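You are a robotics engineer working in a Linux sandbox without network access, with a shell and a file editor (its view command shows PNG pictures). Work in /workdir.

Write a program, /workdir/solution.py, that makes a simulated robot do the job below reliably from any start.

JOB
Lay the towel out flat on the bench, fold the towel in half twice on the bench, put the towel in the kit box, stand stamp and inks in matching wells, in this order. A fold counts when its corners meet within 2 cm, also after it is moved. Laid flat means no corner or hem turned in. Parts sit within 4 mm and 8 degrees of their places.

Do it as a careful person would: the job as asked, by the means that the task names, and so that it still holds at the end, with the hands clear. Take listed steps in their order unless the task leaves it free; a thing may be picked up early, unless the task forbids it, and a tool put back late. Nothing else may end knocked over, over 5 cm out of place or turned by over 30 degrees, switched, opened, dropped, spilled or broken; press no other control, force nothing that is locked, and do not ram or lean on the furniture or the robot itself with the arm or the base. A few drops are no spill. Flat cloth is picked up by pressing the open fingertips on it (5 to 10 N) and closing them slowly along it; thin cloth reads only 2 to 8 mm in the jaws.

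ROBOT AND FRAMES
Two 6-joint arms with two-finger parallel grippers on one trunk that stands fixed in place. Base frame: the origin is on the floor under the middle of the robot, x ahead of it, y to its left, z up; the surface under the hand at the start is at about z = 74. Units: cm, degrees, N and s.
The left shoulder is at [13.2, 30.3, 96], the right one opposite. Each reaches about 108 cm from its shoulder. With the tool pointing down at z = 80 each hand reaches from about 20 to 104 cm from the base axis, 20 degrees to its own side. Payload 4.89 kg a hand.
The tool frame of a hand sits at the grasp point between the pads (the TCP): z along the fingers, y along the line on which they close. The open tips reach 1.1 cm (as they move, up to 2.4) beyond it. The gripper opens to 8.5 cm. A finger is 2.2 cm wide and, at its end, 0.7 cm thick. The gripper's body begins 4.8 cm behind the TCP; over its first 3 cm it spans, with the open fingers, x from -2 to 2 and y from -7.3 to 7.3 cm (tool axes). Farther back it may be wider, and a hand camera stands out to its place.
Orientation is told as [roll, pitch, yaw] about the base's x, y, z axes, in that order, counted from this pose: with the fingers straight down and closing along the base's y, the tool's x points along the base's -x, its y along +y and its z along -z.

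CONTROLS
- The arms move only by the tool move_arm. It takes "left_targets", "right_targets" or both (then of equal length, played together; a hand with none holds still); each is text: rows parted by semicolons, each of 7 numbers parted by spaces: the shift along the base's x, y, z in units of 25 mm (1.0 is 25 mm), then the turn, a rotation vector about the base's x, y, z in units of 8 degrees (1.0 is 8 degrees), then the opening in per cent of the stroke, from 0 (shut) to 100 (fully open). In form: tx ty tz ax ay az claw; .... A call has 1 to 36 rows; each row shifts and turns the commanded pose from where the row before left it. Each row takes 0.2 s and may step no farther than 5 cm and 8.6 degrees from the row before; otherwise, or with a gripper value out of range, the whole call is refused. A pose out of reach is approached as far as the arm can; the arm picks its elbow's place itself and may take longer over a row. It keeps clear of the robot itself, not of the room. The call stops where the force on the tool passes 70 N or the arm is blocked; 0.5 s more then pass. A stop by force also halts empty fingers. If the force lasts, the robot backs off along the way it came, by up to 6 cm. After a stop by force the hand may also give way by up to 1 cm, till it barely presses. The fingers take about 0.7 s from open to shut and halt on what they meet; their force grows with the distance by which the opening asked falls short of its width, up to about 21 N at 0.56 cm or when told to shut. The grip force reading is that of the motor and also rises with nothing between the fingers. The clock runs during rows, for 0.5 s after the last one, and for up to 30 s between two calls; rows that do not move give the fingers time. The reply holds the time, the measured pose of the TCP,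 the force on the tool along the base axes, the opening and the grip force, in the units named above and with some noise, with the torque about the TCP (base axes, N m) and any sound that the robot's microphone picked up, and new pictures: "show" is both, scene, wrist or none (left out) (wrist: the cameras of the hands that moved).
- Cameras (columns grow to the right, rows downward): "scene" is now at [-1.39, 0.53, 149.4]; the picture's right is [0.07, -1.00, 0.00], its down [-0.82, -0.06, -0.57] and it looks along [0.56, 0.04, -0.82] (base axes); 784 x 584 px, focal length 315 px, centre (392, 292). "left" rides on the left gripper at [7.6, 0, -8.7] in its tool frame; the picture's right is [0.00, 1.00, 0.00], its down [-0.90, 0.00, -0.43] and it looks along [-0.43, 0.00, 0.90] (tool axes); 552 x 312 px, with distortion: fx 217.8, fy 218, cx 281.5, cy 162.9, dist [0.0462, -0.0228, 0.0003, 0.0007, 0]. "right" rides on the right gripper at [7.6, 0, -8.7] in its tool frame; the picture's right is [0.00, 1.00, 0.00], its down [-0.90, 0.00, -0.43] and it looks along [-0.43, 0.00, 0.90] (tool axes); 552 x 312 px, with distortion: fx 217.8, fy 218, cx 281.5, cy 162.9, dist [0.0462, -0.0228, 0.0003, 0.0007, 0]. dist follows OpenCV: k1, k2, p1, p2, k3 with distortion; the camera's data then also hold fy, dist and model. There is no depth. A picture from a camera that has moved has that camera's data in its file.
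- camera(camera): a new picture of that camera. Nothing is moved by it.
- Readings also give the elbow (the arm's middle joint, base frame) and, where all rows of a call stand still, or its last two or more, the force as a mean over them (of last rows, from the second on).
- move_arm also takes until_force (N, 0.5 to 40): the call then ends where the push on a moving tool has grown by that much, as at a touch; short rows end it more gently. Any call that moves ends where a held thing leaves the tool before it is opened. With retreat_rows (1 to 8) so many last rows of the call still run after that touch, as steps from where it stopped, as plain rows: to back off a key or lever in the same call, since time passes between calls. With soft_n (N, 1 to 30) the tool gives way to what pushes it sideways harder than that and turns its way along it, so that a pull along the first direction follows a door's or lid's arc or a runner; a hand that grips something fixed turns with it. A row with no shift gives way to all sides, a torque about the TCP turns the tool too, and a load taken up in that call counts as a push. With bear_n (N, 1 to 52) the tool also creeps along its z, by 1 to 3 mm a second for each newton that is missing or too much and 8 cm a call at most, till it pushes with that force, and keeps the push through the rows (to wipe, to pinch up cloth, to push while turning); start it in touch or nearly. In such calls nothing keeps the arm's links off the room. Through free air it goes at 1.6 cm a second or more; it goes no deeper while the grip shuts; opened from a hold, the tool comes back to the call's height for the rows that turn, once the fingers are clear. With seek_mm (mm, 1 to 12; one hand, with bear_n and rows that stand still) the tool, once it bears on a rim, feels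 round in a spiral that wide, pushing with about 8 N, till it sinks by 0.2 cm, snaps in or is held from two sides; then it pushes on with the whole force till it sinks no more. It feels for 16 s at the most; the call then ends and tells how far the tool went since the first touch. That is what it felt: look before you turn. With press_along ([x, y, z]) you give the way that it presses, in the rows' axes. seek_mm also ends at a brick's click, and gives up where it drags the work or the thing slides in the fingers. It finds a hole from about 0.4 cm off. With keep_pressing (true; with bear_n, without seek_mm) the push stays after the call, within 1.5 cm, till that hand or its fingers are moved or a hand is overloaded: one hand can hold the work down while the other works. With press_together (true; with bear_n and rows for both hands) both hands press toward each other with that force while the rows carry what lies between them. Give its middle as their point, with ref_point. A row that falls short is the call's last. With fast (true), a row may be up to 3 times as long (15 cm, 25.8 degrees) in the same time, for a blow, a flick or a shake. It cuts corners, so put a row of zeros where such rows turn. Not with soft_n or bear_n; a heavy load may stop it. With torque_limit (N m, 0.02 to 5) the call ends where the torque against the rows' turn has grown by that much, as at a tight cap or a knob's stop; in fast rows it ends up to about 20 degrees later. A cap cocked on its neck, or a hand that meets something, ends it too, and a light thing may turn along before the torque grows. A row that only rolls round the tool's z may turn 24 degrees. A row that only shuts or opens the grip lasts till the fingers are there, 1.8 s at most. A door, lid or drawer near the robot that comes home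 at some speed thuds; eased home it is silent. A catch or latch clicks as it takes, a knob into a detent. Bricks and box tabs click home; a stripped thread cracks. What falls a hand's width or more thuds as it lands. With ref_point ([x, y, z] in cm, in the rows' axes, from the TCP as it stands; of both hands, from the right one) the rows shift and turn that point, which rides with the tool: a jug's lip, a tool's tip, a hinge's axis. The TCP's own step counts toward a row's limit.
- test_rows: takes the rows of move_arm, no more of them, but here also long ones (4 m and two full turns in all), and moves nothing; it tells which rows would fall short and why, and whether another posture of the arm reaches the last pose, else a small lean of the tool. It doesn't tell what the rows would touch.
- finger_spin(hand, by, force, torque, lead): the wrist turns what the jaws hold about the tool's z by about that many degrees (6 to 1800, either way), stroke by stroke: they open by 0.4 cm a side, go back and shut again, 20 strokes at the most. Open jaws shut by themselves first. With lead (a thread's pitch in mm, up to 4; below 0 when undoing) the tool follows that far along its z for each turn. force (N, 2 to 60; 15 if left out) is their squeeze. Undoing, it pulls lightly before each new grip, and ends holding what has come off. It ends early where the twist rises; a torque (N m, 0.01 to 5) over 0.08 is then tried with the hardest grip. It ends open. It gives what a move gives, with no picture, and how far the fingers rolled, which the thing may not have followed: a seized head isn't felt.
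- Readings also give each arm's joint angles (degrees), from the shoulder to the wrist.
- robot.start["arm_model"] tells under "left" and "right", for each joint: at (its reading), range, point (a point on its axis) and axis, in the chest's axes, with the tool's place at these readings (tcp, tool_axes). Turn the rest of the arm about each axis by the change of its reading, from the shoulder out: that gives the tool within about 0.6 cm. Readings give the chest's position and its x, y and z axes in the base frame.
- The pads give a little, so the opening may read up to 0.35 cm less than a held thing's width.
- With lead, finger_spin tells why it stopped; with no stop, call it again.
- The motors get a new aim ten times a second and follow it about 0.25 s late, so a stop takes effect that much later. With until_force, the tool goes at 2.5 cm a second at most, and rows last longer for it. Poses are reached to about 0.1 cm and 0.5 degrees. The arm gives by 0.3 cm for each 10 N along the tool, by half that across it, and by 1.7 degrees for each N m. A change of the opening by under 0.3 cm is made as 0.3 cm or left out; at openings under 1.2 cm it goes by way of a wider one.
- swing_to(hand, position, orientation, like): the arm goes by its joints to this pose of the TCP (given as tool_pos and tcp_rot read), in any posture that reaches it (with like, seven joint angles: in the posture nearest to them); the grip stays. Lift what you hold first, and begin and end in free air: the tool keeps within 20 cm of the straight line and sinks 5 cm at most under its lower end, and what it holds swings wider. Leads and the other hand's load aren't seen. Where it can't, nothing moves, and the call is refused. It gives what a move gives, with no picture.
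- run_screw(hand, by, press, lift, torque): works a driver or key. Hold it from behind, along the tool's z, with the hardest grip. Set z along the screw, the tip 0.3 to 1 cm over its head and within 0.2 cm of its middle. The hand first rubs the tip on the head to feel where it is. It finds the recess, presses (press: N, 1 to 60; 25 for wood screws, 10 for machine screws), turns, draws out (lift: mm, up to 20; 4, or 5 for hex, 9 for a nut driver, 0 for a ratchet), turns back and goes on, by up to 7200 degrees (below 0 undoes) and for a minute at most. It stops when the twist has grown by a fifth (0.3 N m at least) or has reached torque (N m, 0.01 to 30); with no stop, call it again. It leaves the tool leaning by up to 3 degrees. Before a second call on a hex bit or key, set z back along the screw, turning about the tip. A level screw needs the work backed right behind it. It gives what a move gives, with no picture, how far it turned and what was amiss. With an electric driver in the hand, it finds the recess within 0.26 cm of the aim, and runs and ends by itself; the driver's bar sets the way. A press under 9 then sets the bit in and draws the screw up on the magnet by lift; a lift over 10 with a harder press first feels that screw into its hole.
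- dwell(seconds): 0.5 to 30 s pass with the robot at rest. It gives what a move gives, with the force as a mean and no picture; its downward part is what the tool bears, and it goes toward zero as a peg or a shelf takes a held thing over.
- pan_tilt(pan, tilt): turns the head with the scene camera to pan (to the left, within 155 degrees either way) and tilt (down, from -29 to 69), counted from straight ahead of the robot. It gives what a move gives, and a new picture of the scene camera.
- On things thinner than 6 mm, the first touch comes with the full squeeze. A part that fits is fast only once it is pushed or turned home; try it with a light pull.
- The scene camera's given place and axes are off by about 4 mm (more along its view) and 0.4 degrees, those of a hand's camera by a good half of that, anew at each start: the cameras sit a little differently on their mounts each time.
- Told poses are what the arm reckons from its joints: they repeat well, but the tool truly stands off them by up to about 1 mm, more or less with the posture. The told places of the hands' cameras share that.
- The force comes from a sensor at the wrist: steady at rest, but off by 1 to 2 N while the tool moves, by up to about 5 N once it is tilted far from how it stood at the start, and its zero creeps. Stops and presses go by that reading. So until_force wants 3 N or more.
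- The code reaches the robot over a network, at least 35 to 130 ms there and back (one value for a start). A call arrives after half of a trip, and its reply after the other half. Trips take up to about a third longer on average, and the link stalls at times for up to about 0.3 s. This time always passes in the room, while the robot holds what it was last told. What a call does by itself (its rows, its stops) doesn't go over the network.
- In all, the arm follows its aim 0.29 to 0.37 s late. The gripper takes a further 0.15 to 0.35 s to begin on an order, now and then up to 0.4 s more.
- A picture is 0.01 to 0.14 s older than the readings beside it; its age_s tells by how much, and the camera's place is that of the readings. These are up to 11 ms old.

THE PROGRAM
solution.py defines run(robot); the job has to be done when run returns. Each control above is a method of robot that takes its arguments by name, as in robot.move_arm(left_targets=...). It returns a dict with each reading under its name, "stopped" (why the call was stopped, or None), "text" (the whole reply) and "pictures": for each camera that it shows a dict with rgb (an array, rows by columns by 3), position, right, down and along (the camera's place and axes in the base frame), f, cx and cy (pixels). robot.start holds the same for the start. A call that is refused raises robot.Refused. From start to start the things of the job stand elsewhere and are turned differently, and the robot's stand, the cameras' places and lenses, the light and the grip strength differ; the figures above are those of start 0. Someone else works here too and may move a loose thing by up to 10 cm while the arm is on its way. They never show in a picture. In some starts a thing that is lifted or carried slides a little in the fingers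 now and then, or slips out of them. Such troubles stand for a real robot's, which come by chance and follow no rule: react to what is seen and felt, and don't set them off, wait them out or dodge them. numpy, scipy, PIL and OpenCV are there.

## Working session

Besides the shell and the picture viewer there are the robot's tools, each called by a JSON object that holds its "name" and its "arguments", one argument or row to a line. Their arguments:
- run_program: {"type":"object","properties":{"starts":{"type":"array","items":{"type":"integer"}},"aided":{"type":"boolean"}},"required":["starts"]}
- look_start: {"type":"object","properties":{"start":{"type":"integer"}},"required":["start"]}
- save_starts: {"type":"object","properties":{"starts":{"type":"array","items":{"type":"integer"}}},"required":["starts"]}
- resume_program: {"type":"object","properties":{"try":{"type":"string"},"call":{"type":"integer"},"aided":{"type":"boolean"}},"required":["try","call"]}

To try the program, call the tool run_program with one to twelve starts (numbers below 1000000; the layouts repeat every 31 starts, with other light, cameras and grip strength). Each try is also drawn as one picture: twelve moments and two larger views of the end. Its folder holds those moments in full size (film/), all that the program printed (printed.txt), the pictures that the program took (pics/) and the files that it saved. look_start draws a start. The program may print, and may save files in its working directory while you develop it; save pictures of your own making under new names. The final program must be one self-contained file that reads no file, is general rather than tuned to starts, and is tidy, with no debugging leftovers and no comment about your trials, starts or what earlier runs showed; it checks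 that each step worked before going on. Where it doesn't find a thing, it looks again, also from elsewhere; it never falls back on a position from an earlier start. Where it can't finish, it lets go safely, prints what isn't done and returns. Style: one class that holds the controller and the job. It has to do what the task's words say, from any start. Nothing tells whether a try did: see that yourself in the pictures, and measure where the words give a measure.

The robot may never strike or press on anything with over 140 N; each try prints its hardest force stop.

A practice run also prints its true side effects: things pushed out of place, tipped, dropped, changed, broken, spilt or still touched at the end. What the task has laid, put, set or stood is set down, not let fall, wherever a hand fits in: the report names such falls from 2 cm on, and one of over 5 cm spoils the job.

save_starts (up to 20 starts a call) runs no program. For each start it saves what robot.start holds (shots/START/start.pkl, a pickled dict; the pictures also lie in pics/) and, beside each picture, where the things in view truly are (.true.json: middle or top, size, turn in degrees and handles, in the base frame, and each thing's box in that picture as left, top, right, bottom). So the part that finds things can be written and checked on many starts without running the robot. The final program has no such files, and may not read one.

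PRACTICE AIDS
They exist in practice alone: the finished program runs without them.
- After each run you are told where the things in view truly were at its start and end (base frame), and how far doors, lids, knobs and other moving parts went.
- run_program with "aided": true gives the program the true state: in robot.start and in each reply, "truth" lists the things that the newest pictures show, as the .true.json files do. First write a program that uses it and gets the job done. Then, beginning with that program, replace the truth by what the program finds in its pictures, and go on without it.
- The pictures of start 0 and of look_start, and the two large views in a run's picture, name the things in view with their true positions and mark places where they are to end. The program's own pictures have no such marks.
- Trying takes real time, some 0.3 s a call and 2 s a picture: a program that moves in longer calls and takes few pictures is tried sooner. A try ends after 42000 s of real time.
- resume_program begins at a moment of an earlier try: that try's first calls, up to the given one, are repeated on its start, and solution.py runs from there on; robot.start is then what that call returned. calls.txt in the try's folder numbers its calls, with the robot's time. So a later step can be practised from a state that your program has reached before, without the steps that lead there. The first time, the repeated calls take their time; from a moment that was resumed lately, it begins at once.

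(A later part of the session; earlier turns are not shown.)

```bash
cd /workdir; for s in 1 8 0; do echo "== $s"; grep '>>' runs/013_start$s/log.txt | cut -c1-170; done
```

```text
== 1
>> site [67. 20.] 0.0
>> SEEN 11 area 15 true 0.15 [131.9  99.3  26.3   7.6] [  0.9 109.7  11.8   1.7] 8.7
>> pinch 17 l w 0.3 c2 [ 0.2 -0.3  1.8] lean 2 sw 0
>> trail done 21
>> SEEN 23 area 36 true 0.36 [40.8 54.2 25.  43.4] [ 0.5 17.4  0.2  6.5] 3.8
>> pinch 31 l w 0.19 c2 [ 0.  -0.6  1.4] lean 2 sw 0 r w 0.27 c3 [ 0.1 -1.6  0.8] lean 2 sw 0
>> spread done 37
>> SEEN 39 area 89 true 0.9 [33.5 46.5 34.2 41.2] [0.9 2.5 0.9 0.2] 2.0
>> pinch 47 l w 0.19 c1 [0.1 0.2 0.1] lean 2 sw 0 r w 0.19 c0 [0.  0.2 0.6] lean 2 sw 0
>> spread done 55
>> SEEN 57 area 96 true 0.98 [34.3 47.4 34.  46.5] [0.2 0.4 2.  0.8] 1.5
>> pinch 65 l w 0.27 c2 [0.  1.  0.1] lean 2 sw 0 r w 0.19 c3 [-0.   0.1  0.5] lean 2 sw 0
>> spread done 71
>> SEEN 75 area 97 true 0.99 [47.  34.4 47.4 34.2] [0.2 0.4 0.8 0.8] 0.6
>> FLAT 75
== 8
>> site [75. 20.] -20.0
>> SEEN 11 area 19 true 0.18 [18.6 27.9 18.1 15.6] [1.2 4.1 3.  2.1] 6.8
>> pinch 17 l w 0.17 c0 [ 0.  -0.1  0.3] lean 2 sw 0
>> trail done 21
>> SEEN 25 area 30 true 0.32 [52.6  9.  25.2 82.9] [30.   1.   0.2  2.5] 5.9
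>> pinch 33 l w 0.24 c0 [ 0.   1.3 -0.2] lean 2 sw 0 r w 0.24 c2 [ 0.  -2.3  0. ] lean 2 sw 0
>> spread done 39
>> SEEN 46 area 53 true 0.55 [24.  25.1 26.7 55. ] [0.8 0.3 0.  0.2] 4.5
>> pinch 54 l w 0.2 c0 [ 0.   0.7 -0.2] lean 2 sw -15 r w 0.17 c1 [ 0.   0.2 -0.1] lean 2 sw 0
>> spread done 60
>> SEEN 67 area 48 true 0.49 [15.9 26.6 61.1 35. ] [0.3 0.1 1.3 4.8] 5.0
>> pinch 75 l w 0.27 c0 [-0.1  1.6 -0.1] lean 2 sw 0 r w 0.24 c1 [ 0.1 -0.2  1.5] lean 2 sw 0
>> spread done 81
>> SEEN 88 area 88 true 0.9 [34.4 57.9 39.1 30. ] [1.2 1.3 9.8 1.3] 12.5
>> pinch 96 l w 0.24 c3 [ 0.1 -0.3  0.8] lean 2 sw 0 r w 0.17 c2 [-0.   0.1  0.1] lean 2 sw 0
>> spread done 102
>> SEEN 109 area 97 true 0.99 [34.2 47.6 33.9 47.4] [0.1 0.9 0.6 1.8] 1.4
>> pinch 117 l w 0.24 c0 [ 0.1 -1.1  2. ] lean 3 sw 0 r w 0.24 c1 [0.  0.2 0.3] lean 2 sw 0
>> spread done 123
>> SEEN 130 area 97 true 0.98 [33.8 47.8 34.2 46.9] [1.8 0.4 1.2 0.3] 1.4
>> pinch 136 l w 0.2 c2 [ 0.1 -0.2  0.5] lean 2 sw 0
>> trail done 140
>> SEEN 144 area 31 true 0.32 [52.9  2.7 35.5 87.7] [29.4  0.   0.1 10.9] 7.7
>> pinch 152 l w 0.17 c2 [ 0.1 -1.1  1.8] lean 2 sw 0 r w 0.2 c0 [ 0.1 -0.9  1.7] lean 2 sw 0
>> spread done 158
>> SEEN 165 area 56 true 0.58 [29.3 23.5 27.3 61.2] [3.3 0.2 0.4 0.4] 4.8
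>> pinch 174 l w 0.24 c2 [ 0.  -0.7  1.9] lean 2 sw 0 r w 0.17 c3 [0.1 0.  1.9] lean 2 sw 0
>> spread done 180
>> SEEN 187 area 93 true 0.95 [35.1 47.5 32.7 44.4] [0.8 0.7 1.4 0.6] 1.0
>> pinch 195 l w 0.27 c1 [0.1 0.2 1.6] lean 2 sw 0 r w 0.2 c0 [0.  0.6 1.1] lean 2 sw 0
>> spread done 201
>> SEEN 208 area 95 true 0.97 [34.7 48.  32.5 46.6] [1.  0.7 0.9 1.4] 1.3
>> pinch 216 l w 0.24 c2 [ 0.1 -0.4 -0. ] lean 2 sw 0 r w 0.2 c3 [0.  0.  0.6] lean 2 sw 0
>> spread done 222
>> SEEN 229 area 96 true 0.98 [34.6 47.5 33.7 46.5] [1.  0.9 1.2 0.3] 0.9
>> pinch 237 l w 0.24 c1 [0.1 0.3 1.6] lean 2 sw 0 r w 0.17 c0 [-0.   0.9  1.1] lean 2 sw 0
>> spread done 243
>> SEEN 250 area 93 true 0.94 [33.5 48.  32.2 46.1] [0.5 1.4 0.5 1.2] 1.2
>> pinch 256 l w 0.24 c2 [ 0.2  1.6 -0.1] lean 2 sw 0
>> trail done 260
>> SEEN 264 area 53 true 0.54 [37.5 41.9 27.1 41.7] [12.   1.8  3.7  0.2] 4.4
>> pinch 272 l w 0.27 c2 [0.1 1.5 0.4] lean 2 sw 0 r w 0.24 c0 [-2.6  5.8 -1.3] lean 2 sw 0
>> spread done 278
>> SEEN 285 area 55 true 0.56 [36.9 21.4 26.3 67.4] [12.4  0.2  1.7  0.7] 3.4
>> pinch 293 l w 0.24 c1 [0.2 0.6 1.7] lean 2 sw 0 r w 0.27 c0 [-1.7  6.2 -0.5] lean 2 sw 0
>> spread done 299
>> SEEN 306 area 53 true 0.54 [18.  15.6 42.3 54.5] [ 3.7  0.   0.3 15.1] 12.8
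>> pinch 314 l w 0.2 c1 [0.  0.2 0.6] lean 2 sw 0 r w 0.24 c0 [-2.4 -6.7 -0.5] lean 2 sw 0
>> spread done 320
>> SEEN 325 area 74 true 0.75 [26.  40.4 30.8 45.9] [0.2 2.4 0.3 1.5] 1.8
>> pinch 333 l w 0.2 c1 [0.1 0.5 1.1] lean 2 sw 0 r w 0.24 c0 [-3.7 -5.6 -1.5] lean 2 sw 0
>> spread done 339
>> SEEN 346 area 80 true 0.81 [31.8 53.4 33.1 37.8] [0.9 7.8 0.6 2.6] 6.1
>> pinch 354 l w 0.2 c2 [ 0.1  0.5 -0. ] lean 2 sw 0 r w 0.31 c3 [0.1 1.4 0.6] lean 2 sw 0
>> spread done 360
    j.lay_flat(); log('>> FLAT',j.n)
== 0
>> site [84.  1.] 0.0
>> SEEN 11 area 19 true 0.18 [13.6 20.3 16.9 29.3] [3.7 0.3 4.7 0.4] 2.9
>> pinch 17 l w 0.2 c2 [0.  0.5 2. ] lean 2 sw 0
>> trail done 23
>> SEEN 27 area 40 true 0.41 [64.6 21.9 26.4 27.4] [10.3  3.8  1.8  0.2] 3.2
>> pinch 35 l w 0.2 c2 [ 0.1 -0.4  1.5] lean 2 sw 0 r w 0.23 c0 [-4.6  5.1 -1.3] lean 2 sw 0
>> spread done 41
>> SEEN 47 area 54 true 0.55 [33.7 20.1 26.3 63. ] [9.1 3.  0.1 0.1] 4.4
>> pinch 55 l w 0.2 c2 [ 0.1 -0.2  0.9] lean 2 sw 0 r w 0.23 c0 [-0.   3.8 -1.4] lean 2 sw 0
>> spread done 61
>> SEEN 67 area 54 true 0.56 [31.3 22.  26.3 61. ] [5.3 2.3 0.1 0.4] 4.1
>> pinch 75 l w 0.2 c1 [ 0.7 -0.1 -0.6] lean 2 sw 0 r w 0.13 c0 [ 1.6  0.4 -0.9] lean 2 sw 0
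>> spread FAILED at 76 stopped in row 13 (right hand): the held thing left the tool; the commanded pose is now th
>> put_down done 79
>> SEEN 81 area 16 true 0.16 [18.6 21.9 17.8 10.6] [0.5 3.8 1.3 2.4] 2.8
>> pinch 87 l w 0.29 c2 [-5.  -0.6 -0.2] lean 2 sw 0
>> trail done 92
>> SEEN 96 area 38 true 0.39 [26.6 44.8 24.  10.6] [2.3 3.5 6.7 1.3] 10.3
>> pinch 104 l w 0.2 c2 [-0.  -0.2  0.7] lean 2 sw 0 r w 0.2 c0 [ 1.8 -0.5  1.1] lean 2 sw 0
>> spread done 111
>> SEEN 117 area 56 true 0.58 [30.  21.2 29.  61.4] [3.8 0.1 0.9 1. ] 5.3
>> pinch 125 l w 0.2 c2 [ 0.  -0.9  0.9] lean 2 sw 0 r w 0.29 c3 [0.1 0.5 0.2] lean 4 sw 0
>> spread done 131
>> SEEN 133 area 95 true 0.97 [34.3 47.2 33.5 45.9] [1.  0.8 1.1 0.2] 0.8
>> pinch 141 l w 0.29 c1 [ 0.6 -0.3 -0.7] lean 11 sw 0 r w 0.2 c0 [ 0.  -0.2 -0.2] lean 12 sw 0
>> spread done 147
>> SEEN 149 area 97 true 1.0 [46.9 34.4 47.3 34.5] [2.1 0.5 0.7 0.2] 1.5
>> pinch 157 l w 0.2 c2 [0.  0.1 1.1] lean 13 sw 0 r w 0.23 c3 [ 0.   0.1 -0.3] lean 15 sw 0
>> spread done 163
>> SEEN 165 area 95 true 0.96 [33.8 47.4 33.5 46.8] [1.8 0.4 2.5 0.7] 1.7
>> pinch 173 l w 0.23 c1 [-0.8 -2.4 -1.2] lean 4 sw 0 r w 0.29 c0 [ 0.1 -0.4 -0.1] lean 13 sw 0
>> spread done 179
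>> SEEN 185 area 95 true 0.96 [46.3 34.2 47.9 33.3] [2.6 0.2 1.9 0.9] 1.9
>> pinch 192 l w 0.2 c0 [ 0.  -1.1  1.2] lean 2 sw 0
>> trail done 196
>> SEEN 200 area 38 true 0.39 [72.  68.9 24.1 20.8] [ 0.1 43.7  0.4  0.3] 7.4
>> pinch 208 l w 0.2 c0 [ 0.  -0.2  1.7] lean 2 sw 0 r w 0.23 c1 [ 0.6 -3.6  1.5] lean 2 sw 0
>> spread done 214
>> SEEN 218 area 78 true 0.79 [38.7 36.4 40.2 29.6] [1.8 0.7 2.8 0.2] 3.5
>> pinch 226 l w 0.23 c3 [-3.5 -1.5 -0.7] lean 2 sw 0 r w 0.2 c2 [ 0.1  0.1 -0.2] lean 6 sw 0
>> spread done 232
>> SEEN 234 area 83 true 0.84 [32.8 43.2 32.7 40.7] [1.  0.5 0.6 0.3] 1.4
>> pinch 242 l w 0.23 c0 [-2.2  0.4 -1.4] lean 14 sw 0 r w 0.23 c1 [ 0.  -0.1 -0.2] lean 15 sw 0
>> spread done 248
>> SEEN 250 area 87 true 0.87 [35.  41.7 33.3 43.4] [1.  1.  1.9 1.3] 1.9
>> pinch 258 l w 0.32 c0 [-0.   2.8  0.5] lean 2 sw 0 r w 0.29 c1 [0.1 0.3 1.3] lean 2 sw 0
>> spread done 264
>> SEEN 268 area 97 true 0.98 [47.1 34.5 47.2 34.4] [0.  1.2 0.7 1.5] 1.0
>> FLAT 268
```

```bash
cd /workdir && rm -f tmp/a.png; python3 dev/mont.py tmp/a.png 6 0.85 runs/013_start1/v*.png runs/013_start8/v*.png
```

```text
(no output)
```

View /workdir/tmp/a.png

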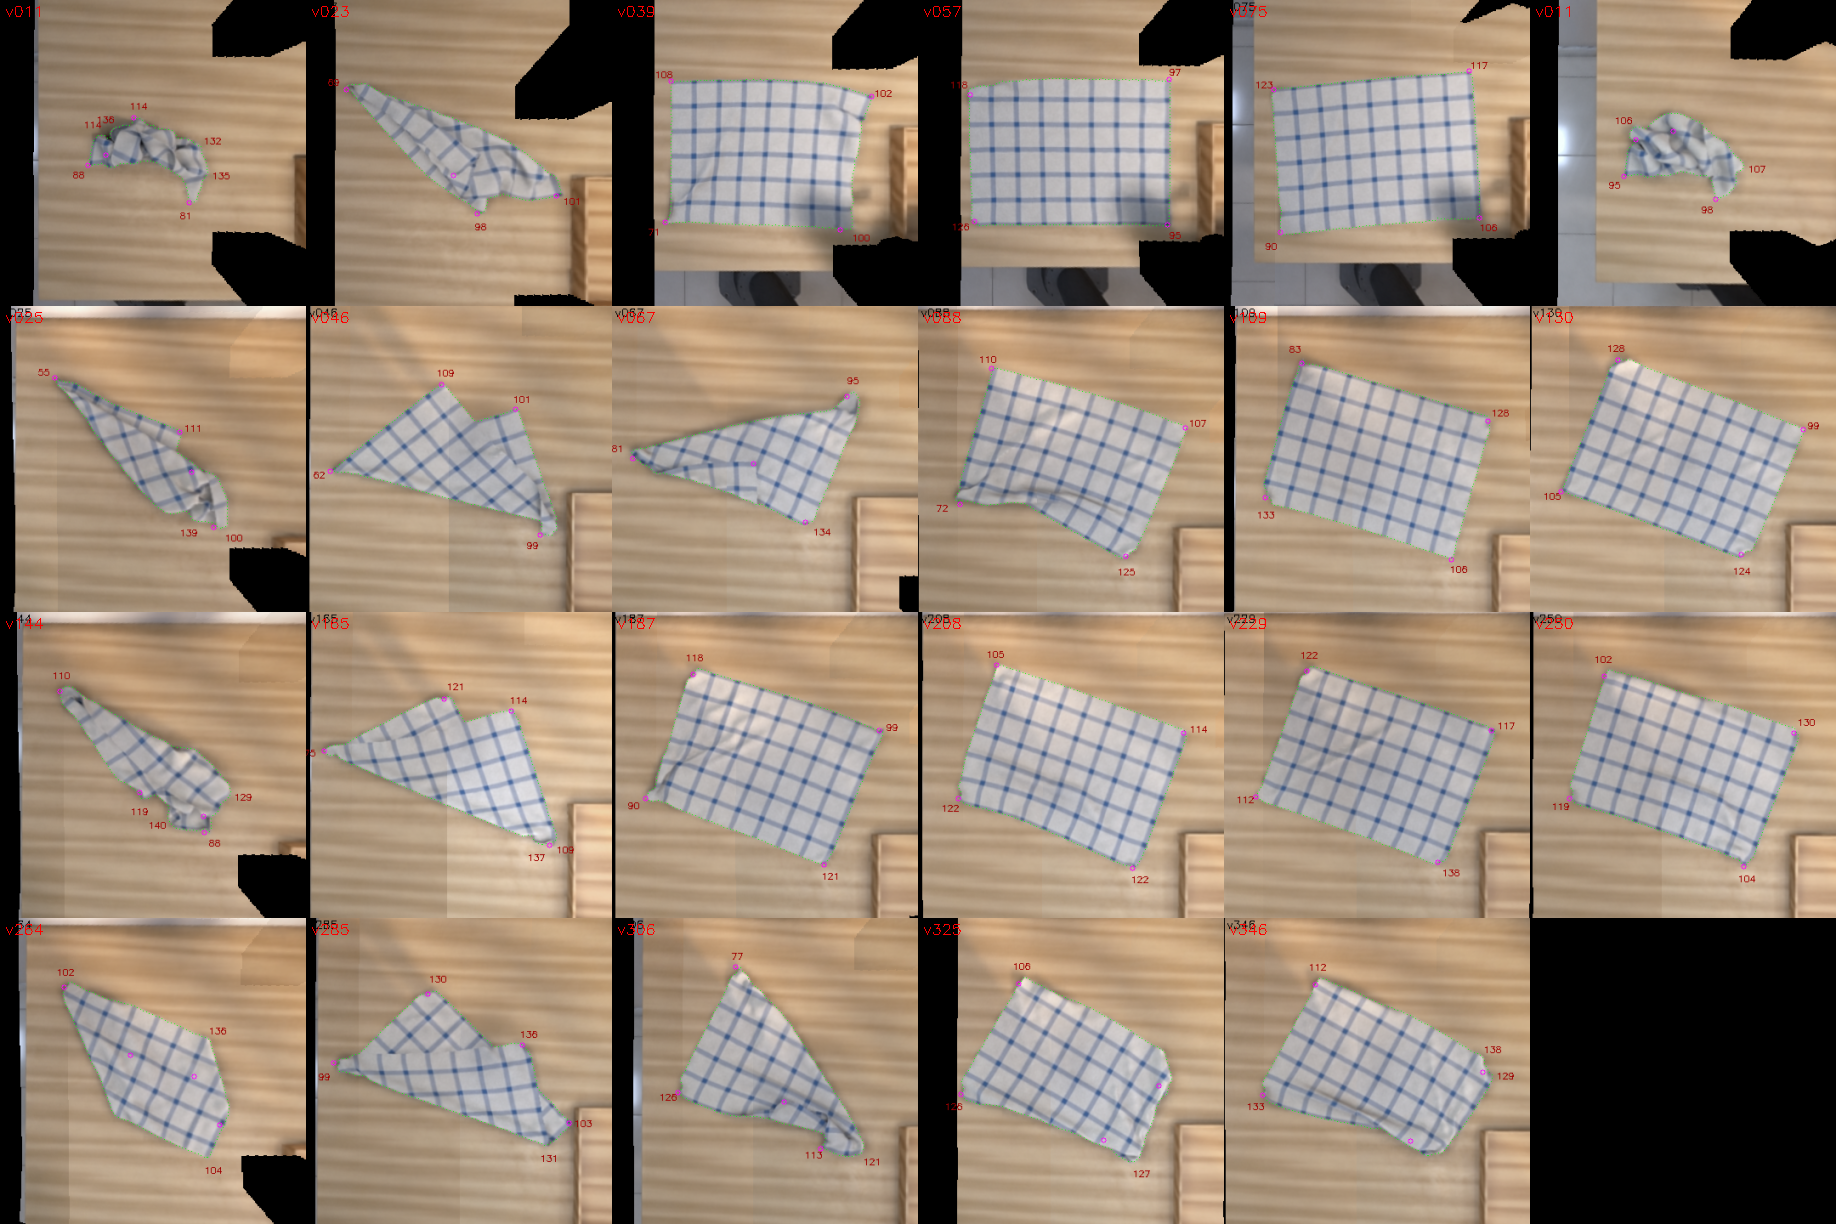

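```bash
cd /workdir && for s in 3 16 17; do echo "== $s"; grep '>>' runs/013_start$s/log.txt | sed -E 's/^>> //; s/(SEEN [0-9]+ area [0-9]+ true [0-9.]+).*/\1/' | grep -v 'done' | cut -c1-120 | tr -s ' ' | head -42; done; rm -f tmp/a.png; python3 dev/mont.py tmp/a.png 7 0.72 $(ls runs/013_start3/v*.png | head -14) $(ls runs/013_start17/v*.png | head -14) $(ls runs/013_start16/v*.png | head -14)
```

```text
== 3
site [64. 29.] 0.0
SEEN 11 area 18 true 0.17
pinch 17 l w 0.2 c0 [ 0.1 -1.2 1.8] lean 2 sw 0
SEEN 23 area 40 true 0.43
pinch 31 l w 0.2 c0 [ 0. -0.2 0.8] lean 2 sw 0 r w 0.25 c1 [0.1 0. 0.9] lean 2 sw 0
SEEN 41 area 80 true 0.81
pinch 49 l w 0.25 c3 [ 0.1 -1.5 -0. ] lean 2 sw 0 r w 0.17 c2 [-0.1 -0.1 0.3] lean 2 sw 0
SEEN 59 area 93 true 0.94
pinch 67 l w 0.17 c0 [ 0. -1.7 1. ] lean 2 sw 0 r w 0.25 c1 [ 0. -0.4 1. ] lean 2 sw 0
SEEN 75 area 92 true 0.94
pinch 83 l w 0.25 c3 [ 0.5 -3.5 0.4] lean 2 sw 0 r w 0.2 c2 [0. 0.1 0.1] lean 2 sw 0
SEEN 93 area 97 true 0.99
pinch 101 l w 0.11 c0 [-0. -0.2 0.1] lean 2 sw 0 r w 0.25 c1 [0.1 0.1 1. ] lean 2 sw 0
spread FAILED at 102 the towel slipped from a hand
SEEN 107 area 29 true 0.3
pinch 114 l w 0.28 c2 [-4. 0.7 -1. ] lean 2 sw 0
SEEN 122 area 44 true 0.45
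pinch 130 l w 0.28 c1 [0. 0.1 1.5] lean 2 sw 0 r w 0.28 c0 [-7.7 4.5 -1.2] lean 2 sw 0
SEEN 143 area 71 true 0.67
draw_out FAILED at 145 the towel is not where it was
SEEN 149 area 69 true 0.67
spread FAILED at 152 a corner is out of reach
SEEN 156 area 67 true 0.67
pinch 162 l w 0.2 c2 [ 0.1 -0.7 1.4] lean 2 sw 0
SEEN 168 area 31 true 0.3
pinch 176 l w 0.17 c2 [0. 2.1 3.2] lean 2 sw 0 r w 0.2 c0 [ 0. -0.3 0.3] lean 2 sw 0
SEEN 186 area 53 true 0.55
pinch 192 l w 0.31 c2 [0. 2.3 0.9] lean 2 sw 0
SEEN 198 area 33 true 0.34
pinch 206 l w 0.28 c2 [0.1 1.9 0.9] lean 2 sw 0 r w 0.17 c0 [ 0.1 -0.1 0.3] lean 2 sw 0
SEEN 216 area 53 true 0.54
pinch 224 l w 0.25 c2 [-0.1 -1. -1.1] lean 2 sw 0 r w 0.25 c0 [ 0.1 -0.5 1.5] lean 2 sw 0
SEEN 234 area 54 true 0.56
pinch 243 l w 0.25 c2 [ 0. 0.2 -0.2] lean 2 sw 0 r w 0.2 c3 [-0. -1. 0.6] lean 3 sw 0
SEEN 251 area 44 true 0.45
pinch 259 l w 0.0 c2 [ 0.1 0.6 -0.1] lean 2 sw 0 r w 0.25 c3 [ 0.1 -1.8 -0.1] lean 2 sw 0
spread FAILED at 261 a pinch missed the cloth
SEEN 269 area 44 true 0.45
pinch 277 l w 0.36 c2 [0.1 1.3 1.4] lean 2 sw 0 r w 0.28 c3 [0.1 0.7 0.1] lean 2 sw 0
 j.lay_flat(); log('>> FLAT',j.n)
== 16
site [89. 3.] 0.0
SEEN 15 area 14 true 0.14
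pinch 21 l w 0.29 c2 [0.1 0.3 1.2] lean 2 sw 0
SEEN 31 area 46 true 0.47
pinch 39 l w 0.19 c2 [0. 1.2 1.5] lean 2 sw 0 r w 0.19 c3 [0.1 0.9 3. ] lean 2 sw 0
SEEN 47 area 54 true 0.56
pinch 55 l w 0.19 c2 [0.1 1.6 0.6] lean 2 sw 0 r w 0.19 c3 [ 0.1 -0.1 -0.1] lean 2 sw 0
SEEN 63 area 95 true 0.97
pinch 71 l w 0.19 c1 [-0. -0.4 -0.6] lean 25 sw 0 r w 0.0 c0 [ 2.7 -0. -1.5] lean 30 sw 0
spread FAILED at 73 a pinch missed the cloth
SEEN 77 area 96 true 0.97
pinch 85 l w 0.19 c2 [0. 0.3 0.5] lean 2 sw 0 r w 0.19 c3 [ 0. -0.9 0.1] lean 2 sw 0
SEEN 93 area 97 true 0.99
pinch 101 l w 0.19 c1 [ 0. 0.8 -0.5] lean 34 sw 0 r w 0.0 c0 [ 2.9 0.3 -1.5] lean 26 sw 0
spread FAILED at 103 a pinch missed the cloth
SEEN 107 area 97 true 0.99
pinch 113 l w 0.26 c2 [0.1 0.4 1. ] lean 2 sw 0
SEEN 123 area 41 true 0.4
pinch 131 l w 0.19 c2 [0. 1.7 1.2] lean 2 sw 0 r w 0.16 c0 [ 0. -0.1 0.2] lean 2 sw 0
SEEN 141 area 57 true 0.59
pinch 149 l w 0.19 c2 [ 0. 0.4 -0.2] lean 2 sw 0 r w 0.26 c3 [ 0. -0.1 0.6] lean 29 sw -15
SEEN 157 area 52 true 0.54
spread FAILED at 160 the towel is not where it was
SEEN 166 area 52 true 0.54
pinch 174 l w 0.26 c2 [-0.5 3.6 0.4] lean 2 sw 0 r w 0.29 c3 [0. 1.8 1.2] lean 2 sw 0
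SEEN 184 area 90 true 0.92
pinch 192 l w 0.26 c1 [ 0.1 -0.4 0.1] lean 11 sw 0 r w 0.0 c0 [ 2.6 0.1 -1.6] lean 33 sw 0
spread FAILED at 194 a pinch missed the cloth
SEEN 200 area 91 true 0.92
pinch 206 l w 0.0 c2 [ 3. -1.1 -1.2] lean 2 sw 0
draw_out FAILED at 208 a pinch missed the cloth
SEEN 214 area 90 true 0.92
pinch 222 l w 0.19 c1 [ 0. 0.5 -0.3] lean 14 sw 0 r w 0.19 c0 [ 0. 0.2 -0.4] lean 31 sw 0
SEEN 230 area 86 true 0.88
pinch 238 l w 0.0 c2 [ 2.9 0.4 -1.5] lean 18 sw 0 r w 0.26 c3 [ 0.1 -0.1 -0.7] lean 32 sw 0
spread FAILED at 240 a pinch missed the cloth
SEEN 244 area 86 true 0.88
pinch 252 l w 0.26 c2 [ 0. 0.1 -0. ] lean 14 sw 0 r w 0.29 c3 [ 0.7 1.7 -0.4] lean 16 sw 0
SEEN 262 area 96 true 0.98
pinch 270 l w 0.26 c1 [ 0.1 0.7 -0.3] lean 30 sw 15 r w 0.16 c0 [ 0.4 0.9 -0.7] lean 17 sw 0
spread FAILED at 271 the towel slipped from a hand
SEEN 278 area 29 true 0.3
== 17
site [85. 29.] -10.0
SEEN 11 area 20 true 0.19
pinch 17 l w 0.16 c0 [ 0. -0.2 0.9] lean 2 sw 0
SEEN 23 area 29 true 0.31
pinch 31 l w 0.23 c0 [-0. -0.8 0.8] lean 3 sw 0 r w 0.21 c2 [ 0. -2.2 0.7] lean 2 sw 0
SEEN 44 area 53 true 0.55
pinch 52 l w 0.23 c3 [ 0.1 -0.3 0.9] lean 2 sw 0 r w 0.16 c2 [ 0.1 -0.3 1. ] lean 2 sw 0
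SEEN 65 area 90 true 0.92
pinch 73 l w 0.0 c0 [ 2.5 0. -1.5] lean 32 sw 0 r w 0.81 c1 [-0.3 3.2 -1.2] lean 17 sw 0
spread FAILED at 75 a pinch missed the cloth
SEEN 81 area 91 true 0.93
pinch 89 l w 0.23 c3 [0.1 1.2 2.9] lean 2 sw 0 r w 0.0 c2 [ 2.3 -0.1 -1. ] lean 2 sw 0
spread FAILED at 91 a pinch missed the cloth
SEEN 98 area 92 true 0.95
pinch 106 l w 0.21 c3 [0.1 0.1 1.8] lean 2 sw 0 r w 0.23 c2 [0. 0.1 0.1] lean 2 sw 0
SEEN 119 area 96 true 0.98
pinch 125 l w 0.23 c0 [ 0. 0. -0.5] lean 29 sw 0
SEEN 133 area 44 true 0.45
pinch 141 l w 0.21 c0 [-0. -2.1 0.8] lean 2 sw 0 r w 0.21 c1 [-1.3 6.3 -1.3] lean 11 sw 0
SEEN 152 area 61 true 0.63
pinch 160 l w 0.21 c0 [ 0. -0.4 2.3] lean 2 sw 0 r w 0.88 c1 [-1.3 2.3 -1.8] lean 45 sw -15
SEEN 171 area 82 true 0.84
pinch 179 l w 0.23 c3 [ 0.1 -0.2 0.3] lean 18 sw 0 r w 0.0 c2 [ 0.3 0.1 -0.1] lean 17 sw 15
spread FAILED at 181 a pinch missed the cloth
SEEN 187 area 82 true 0.84
pinch 195 l w 0.21 c0 [-0. -1. -0.3] lean 2 sw 0 r w 0.29 c1 [-1.5 -2.8 1.5] lean 2 sw 0
SEEN 208 area 95 true 0.97
pinch 216 l w 0.16 c0 [0. 0.7 1.9] lean 2 sw 0 r w 0.23 c1 [0. 0.8 1.7] lean 2 sw 0
SEEN 229 area 93 true 0.95
pinch 235 l w 0.16 c0 [0.1 0.3 2.5] lean 2 sw 0
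SEEN 243 area 41 true 0.42
pinch 251 l w 0.21 c0 [ 0.1 -0.3 2.2] lean 3 sw 0 r w 0.29 c2 [-1.6 -2.5 1.6] lean 2 sw 0
SEEN 264 area 55 true 0.57
pinch 272 l w 0.23 c3 [ 0. -0.1 1. ] lean 2 sw 0 r w 0.29 c2 [-2.1 3.6 1.4] lean 2 sw 0
SEEN 286 area 69 true 0.72
pinch 294 l w 0.21 c3 [-2.3 -1.7 0.1] lean 2 sw 0 r w 0.23 c1 [-2.1 0.2 1.5] lean 18 sw 0
SEEN 309 area 54 true 0.56
pinch 317 l w 0.23 c3 [0. 0.9 2.3] lean 2 sw 15 r w 0.0 c2 [ 2.6 -1.1 -3.2] lean 48 sw -30
spread FAILED at 319 a pinch missed the cloth
SEEN 329 area 52 true 0.56
draw_out FAILED at 330 stopped in row 3 (right hand): the arm was blocked (forearm on something outside); the com
 j.lay_flat(); log('>> FLAT',j.n)
```

View /workdir/tmp/a.png

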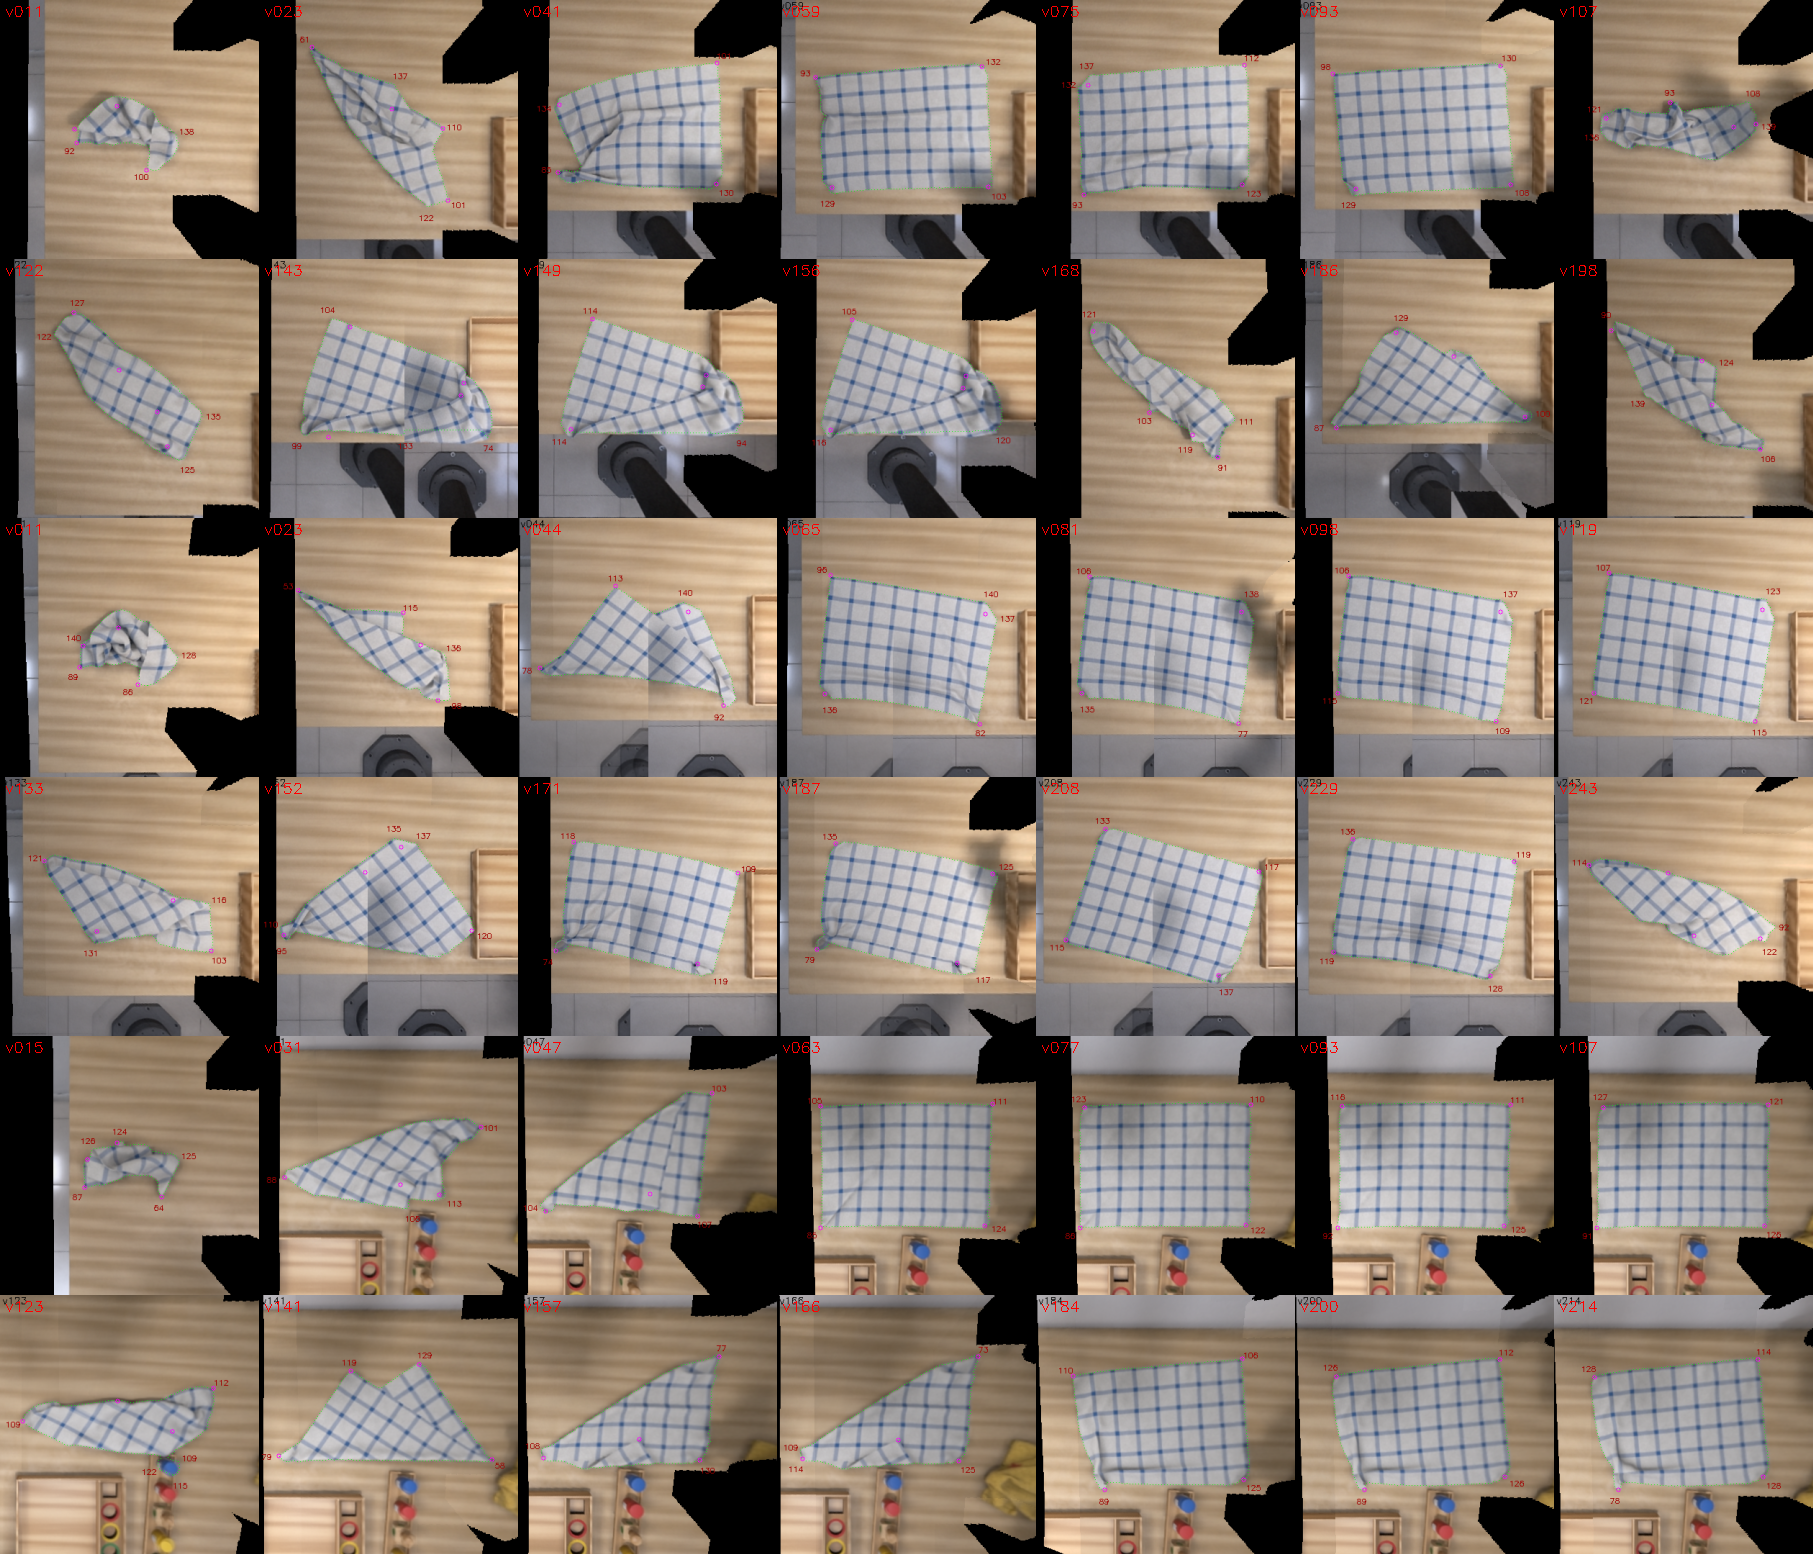

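```bash
cd /workdir && cat > dev/t5.py <<'E'
import pickle,sys,numpy as np
np.set_printoptions(precision=1,suppress=True,linewidth=200)
def recs(run):
    o=[]
    with open(run+'/states.pkl','rb') as f:
        while True:
            try:o.append(pickle.load(f))
            except EOFError:return o
if __name__=='__main__':
  for run in sys.argv[1:]:
    R=recs(run); seen=[int(l.split()[2]) for l in open(run+'/log.txt') if l.startswith('>> SEEN')]
    print(run)
    for r in R:
        if r[0] in seen:
            t=r[3]['towel']; K=np.array(t['own_corners'])
            if t['lies_open']>0.88:
                s=np.cross(K[1,:2]-K[0,:2],K[3,:2]-K[0,:2])>0
                print(r[0],t['lies_open'],'up' if s else 'dn','near','01' if K[:2,0].mean()<K[2:,0].mean() else '23',K[:,2]-74.1,np.linalg.norm(np.roll(K,-1,0)[:,:2]-K[:,:2],axis=1),t['top_z'])
E
python3 dev/t5.py runs/013_start{1,8,0,3,16,17} 2>/dev/null; sed -n '/^312 /,/^332 /p' runs/013_start17/log.txt | cut -c1-230 | grep -v TOWEL | grep -v 'look_at left' | head -24
```

```text
runs/013_start1
39 0.9 up near 23 [0.  0.  0.8 0. ] [47.4 33.2 41.3 32.3] 76.6
57 0.98 dn near 01 [0.6 0.8 0.  0.2] [45.3 29.7 47.  34.2] 75.8
75 0.99 up near 23 [0.1 0.  1.5 0. ] [46.2 33.6 46.8 34.6] 75.6
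runs/013_start8
88 0.9 up near 01 [0.7 1.2 0.  0.2] [41.  33.3 47.6 32.8] 77.0
109 0.99 dn near 23 [1.8 0.2 0.  0.9] [45.8 33.7 46.2 32.8] 75.9
130 0.98 up near 01 [1.6 0.9 0.1 0.7] [44.8 32.8 46.6 33.7] 75.7
187 0.95 up near 23 [1.1 1.2 0.6 0.6] [45.7 31.3 44.8 34.1] 76.7
208 0.97 dn near 01 [0.  0.4 0.3 0.3] [44.3 32.7 46.9 34. ] 75.5
229 0.98 up near 23 [1.  1.2 1.  0.9] [45.6 32.  45.5 33.4] 75.3
250 0.94 dn near 01 [0.1 0.5 0.3 0. ] [44.  30.1 46.6 33.5] 75.8
runs/013_start0
133 0.97 up near 23 [0.2 0.  0.3 1.4] [46.3 33.3 43.9 33.1] 75.5
149 1.0 dn near 01 [1.4 1.9 0.7 0. ] [43.1 32.8 46.6 33.5] 76.0
165 0.96 up near 23 [0. 0. 0. 1.] [42.6 31.3 42.9 31.9] 75.4
185 0.96 dn near 01 [0.7 2.  0.6 0. ] [42.2 30.8 44.3 31.7] 76.1
268 0.98 up near 01 [0.2 1.  0.  1.7] [45.7 33.6 45.  33.5] 75.8
runs/013_start3
59 0.94 dn near 23 [1.  0.7 1.  1.2] [46.2 33.5 43.4 30.9] 76.0
75 0.94 up near 01 [0.5 0.9 0.  0.6] [44.2 33.2 43.7 30.5] 76.3
93 0.99 dn near 23 [0.2 0.8 1.1 1.4] [46.5 33.1 43.1 32.7] 75.7
runs/013_start16
63 0.97 up near 23 [0.  0.  1.1 0. ] [47.7 33.8 45.5 33.8] 75.7
77 0.97 up near 23 [0.  0.  1.1 0. ] [46.1 33.4 46.  33.4] 75.5
93 0.99 up near 23 [0. 0. 0. 0.] [46.8 33.7 46.3 33.6] 75.2
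107 0.99 up near 23 [0.  0.  0.2 0. ] [45.8 33.3 46.6 33.6] 75.4
184 0.92 up near 23 [0.  0.  0.4 0.9] [47.2 32.7 38.7 33.6] 76.8
200 0.92 up near 23 [0.  0.  0.3 0.9] [45.7 32.4 39.2 32.7] 76.9
214 0.92 up near 23 [0.  0.  0.1 0.9] [45.8 31.8 40.5 32.7] 77.0
262 0.98 up near 23 [0.  0.  1.1 2.1] [45.5 33.4 42.4 31.5] 76.2
runs/013_start17
65 0.92 dn near 23 [0.  0.  1.6 0.9] [44.3 30.7 43.8 33. ] 76.4
81 0.93 dn near 23 [0.1 0.  1.2 0.9] [43.2 31.  44.3 32.5] 75.6
98 0.95 dn near 23 [0.2 0.  0.2 0.9] [43.3 30.4 44.7 32.7] 75.3
119 0.98 dn near 23 [0.2 0.  0.  0. ] [43.8 31.2 45.6 33.7] 75.2
208 0.97 up near 01 [1.4 2.1 1.6 0.8] [43.4 30.8 44.3 32.7] 76.2
229 0.95 up near 01 [1.8 1.7 1.4 0.8] [44.  32.6 45.2 31.9] 75.9
312 t750 r2075 lay_flat/spread/close_up right 
313 t752 r2077 take/pinch/travel  l[70.4,54.1,76.5,74.2,2.0,-0.4] F[0.6,-1.4,2.8] w3.77 r[95.3,18.6,76.6,-135.8,33.4,34.9] F[-2.1,-0.2,0.2] w3.72 
314 t754 r2081 spread/take/pinch  l[70.4,54.1,74.0,74.2,2.0,-0.4] F[0.7,-1.0,3.2] w3.77 stopped in row 9 (left hand): the force on the tool changed by as much as was asked; the c
315 t757 r2087 spread/take/pinch  r[95.6,18.7,76.2,-135.4,38.4,38.4] F[-1.5,0.1,-0.6] w3.72 stopped in row 10 (right hand): the arm was blocked (forearm on something outside); the co
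316 t760 r2095 spread/take/pinch  l[72.1,53.7,74.1,74.2,2.3,-0.3] F[-0.5,0.0,7.0] w0.23 r[95.0,20.6,76.4,-135.6,39.0,38.5] F[-2.0,-1.0,-0.6] w0.0 
317 t761 r2098 spread/take/pinch  l[72.2,53.6,74.2,74.2,2.2,-0.4] F[1.0,-1.3,5.9] w0.23 r[95.2,20.9,77.8,-135.2,41.2,40.3] F[-1.9,0.4,-1.1] w0.0 stopped in row 3 (right hand): the arm was blocked (forearm on something outside); th
>> pinch 317 l w 0.23 c3 [0.  0.9 2.3] lean 2 sw 15 r w 0.0 c2 [ 2.6 -1.1 -3.2] lean 48 sw -30
318 t762 r2103 take/release/set_jaws  l[72.2,53.6,74.2,74.2,2.2,-0.4] F[1.2,-0.6,3.3] w1.64 r[95.3,20.9,77.9,-135.2,41.4,40.3] F[-1.7,0.0,-0.7] w1.61 
319 t763 r2106 spread/take/release  l[72.1,53.7,74.1,74.2,2.2,-0.4] F[-0.8,-1.1,6.2] w1.64 r[95.5,21.1,80.1,-134.7,45.1,42.9] F[-1.9,-0.3,-0.1] w1.61 stopped in row 3 (right hand): the arm was blocked (forearm on something outside
>> spread FAILED at 319 a pinch missed the cloth
320 t765 r2110 lay_flat/put_down/set_jaws  l[72.1,53.6,74.0,74.2,2.3,-0.4] F[0.9,-1.2,4.1] w3.04 r[95.6,21.1,80.0,-134.7,44.8,42.8] F[-2.3,-0.1,-0.2] w2.99 
321 t766 r2113 lay_flat/put_down  l[72.1,53.7,74.2,74.2,2.3,-0.4] F[0.5,-0.8,2.2] w3.04 r[95.7,21.3,81.0,-134.4,46.5,44.2] F[-1.9,0.2,0.8] w2.99 stopped in row 3 (right hand): the arm was blocked (forearm on something outside); th
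>> put_down done 321
322 t772 r2120 find_towel/look_at/travel  l[77.5,34.7,114.2,-90.0,0.1,-0.2] F[0.6,-0.6,1.7] w8.48 
324 t774 r2123 find_towel/look_at/travel  l[80.5,16.5,114.3,-89.8,2.7,-0.8] F[0.3,-0.9,2.9] w8.48 
326 t776 r2125 find_towel/look_at/travel  l[85.1,24.0,114.2,-90.1,5.9,-1.3] F[0.9,-1.0,2.3] w8.48 
328 t778 r2128 find_towel/look_at/travel  l[85.1,24.0,114.2,-90.1,5.9,-1.3] F[0.6,-1.1,2.4] w8.48 
>> SEEN 329 area 52 true 0.56 [30.3 19.2 28.4 57.3] [8.8 0.9 0.2 4.6] 6.2
330 t780 r2131 travel/make_way/park  r[96.0,21.5,84.5,-134.1,52.4,48.1] F[-2.8,0.2,0.2] w2.99 stopped in row 3 (right hand): the arm was blocked (forearm on something outside); the com
>> draw_out FAILED at 330 stopped in row 3 (right hand): the arm was blocked (forearm on something outside); the com
331 t782 r2132 lay_flat/put_down/set_jaws  l[85.0,24.0,114.2,-90.1,6.0,-1.3] F[0.5,-1.3,2.8] w2.99 r[96.0,21.5,84.5,-134.0,52.3,48.2] F[-2.5,0.3,-0.2] w2.99 
332 t784 r2133 lay_flat/put_down  l[85.1,24.0,114.2,-90.1,6.0,-1.3] F[0.8,-1.5,2.4] w2.99 r[95.8,21.3,86.1,-134.2,55.4,49.9] F[-2.5,-0.4,-0.4] w2.99 
```

```bash
cd /workdir && cat > dev/t6.py <<'E'
import sys; sys.path.insert(0,'dev')
from vis import *
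ims=[]
for run in sys.argv[1:]:
    L={int(l.split()[0]):l for l in open(run+'/log.txt') if l[0].isdigit()}
    for s in replay(run):
        if 'close_up' in L[s.n] and s.T['towel']['lies_open']>0.95:
            j=s.j; p=s.p; K=np.array(s.T['towel']['own_corners']); i=np.linalg.norm(K-j.pose(s.cam)[:3],axis=1).argmin()
            u,v=j.project(p,K[i]).astype(int)
            im=cv2.getRectSubPix(np.clip(p.rgb,0,255).astype(np.uint8),(110,110),(float(u),float(v)))
            im=cv2.resize(im,None,fx=2.3,fy=2.3,interpolation=cv2.INTER_CUBIC)[:,:,::-1].copy()
            cv2.circle(im,(126,126),2,(255,0,255)); cv2.putText(im,f'{run[-2:]} {s.n} c{i} z{K[i,2]-74.1:.1f}',(3,14),0,.5,(0,0,200)); ims.append(im)
mont(ims[:28],'tmp/a.png',7)
E
rm -f tmp/a.png; python3 dev/t6.py runs/013_start{8,0,16}
```

```text
(no output)
```

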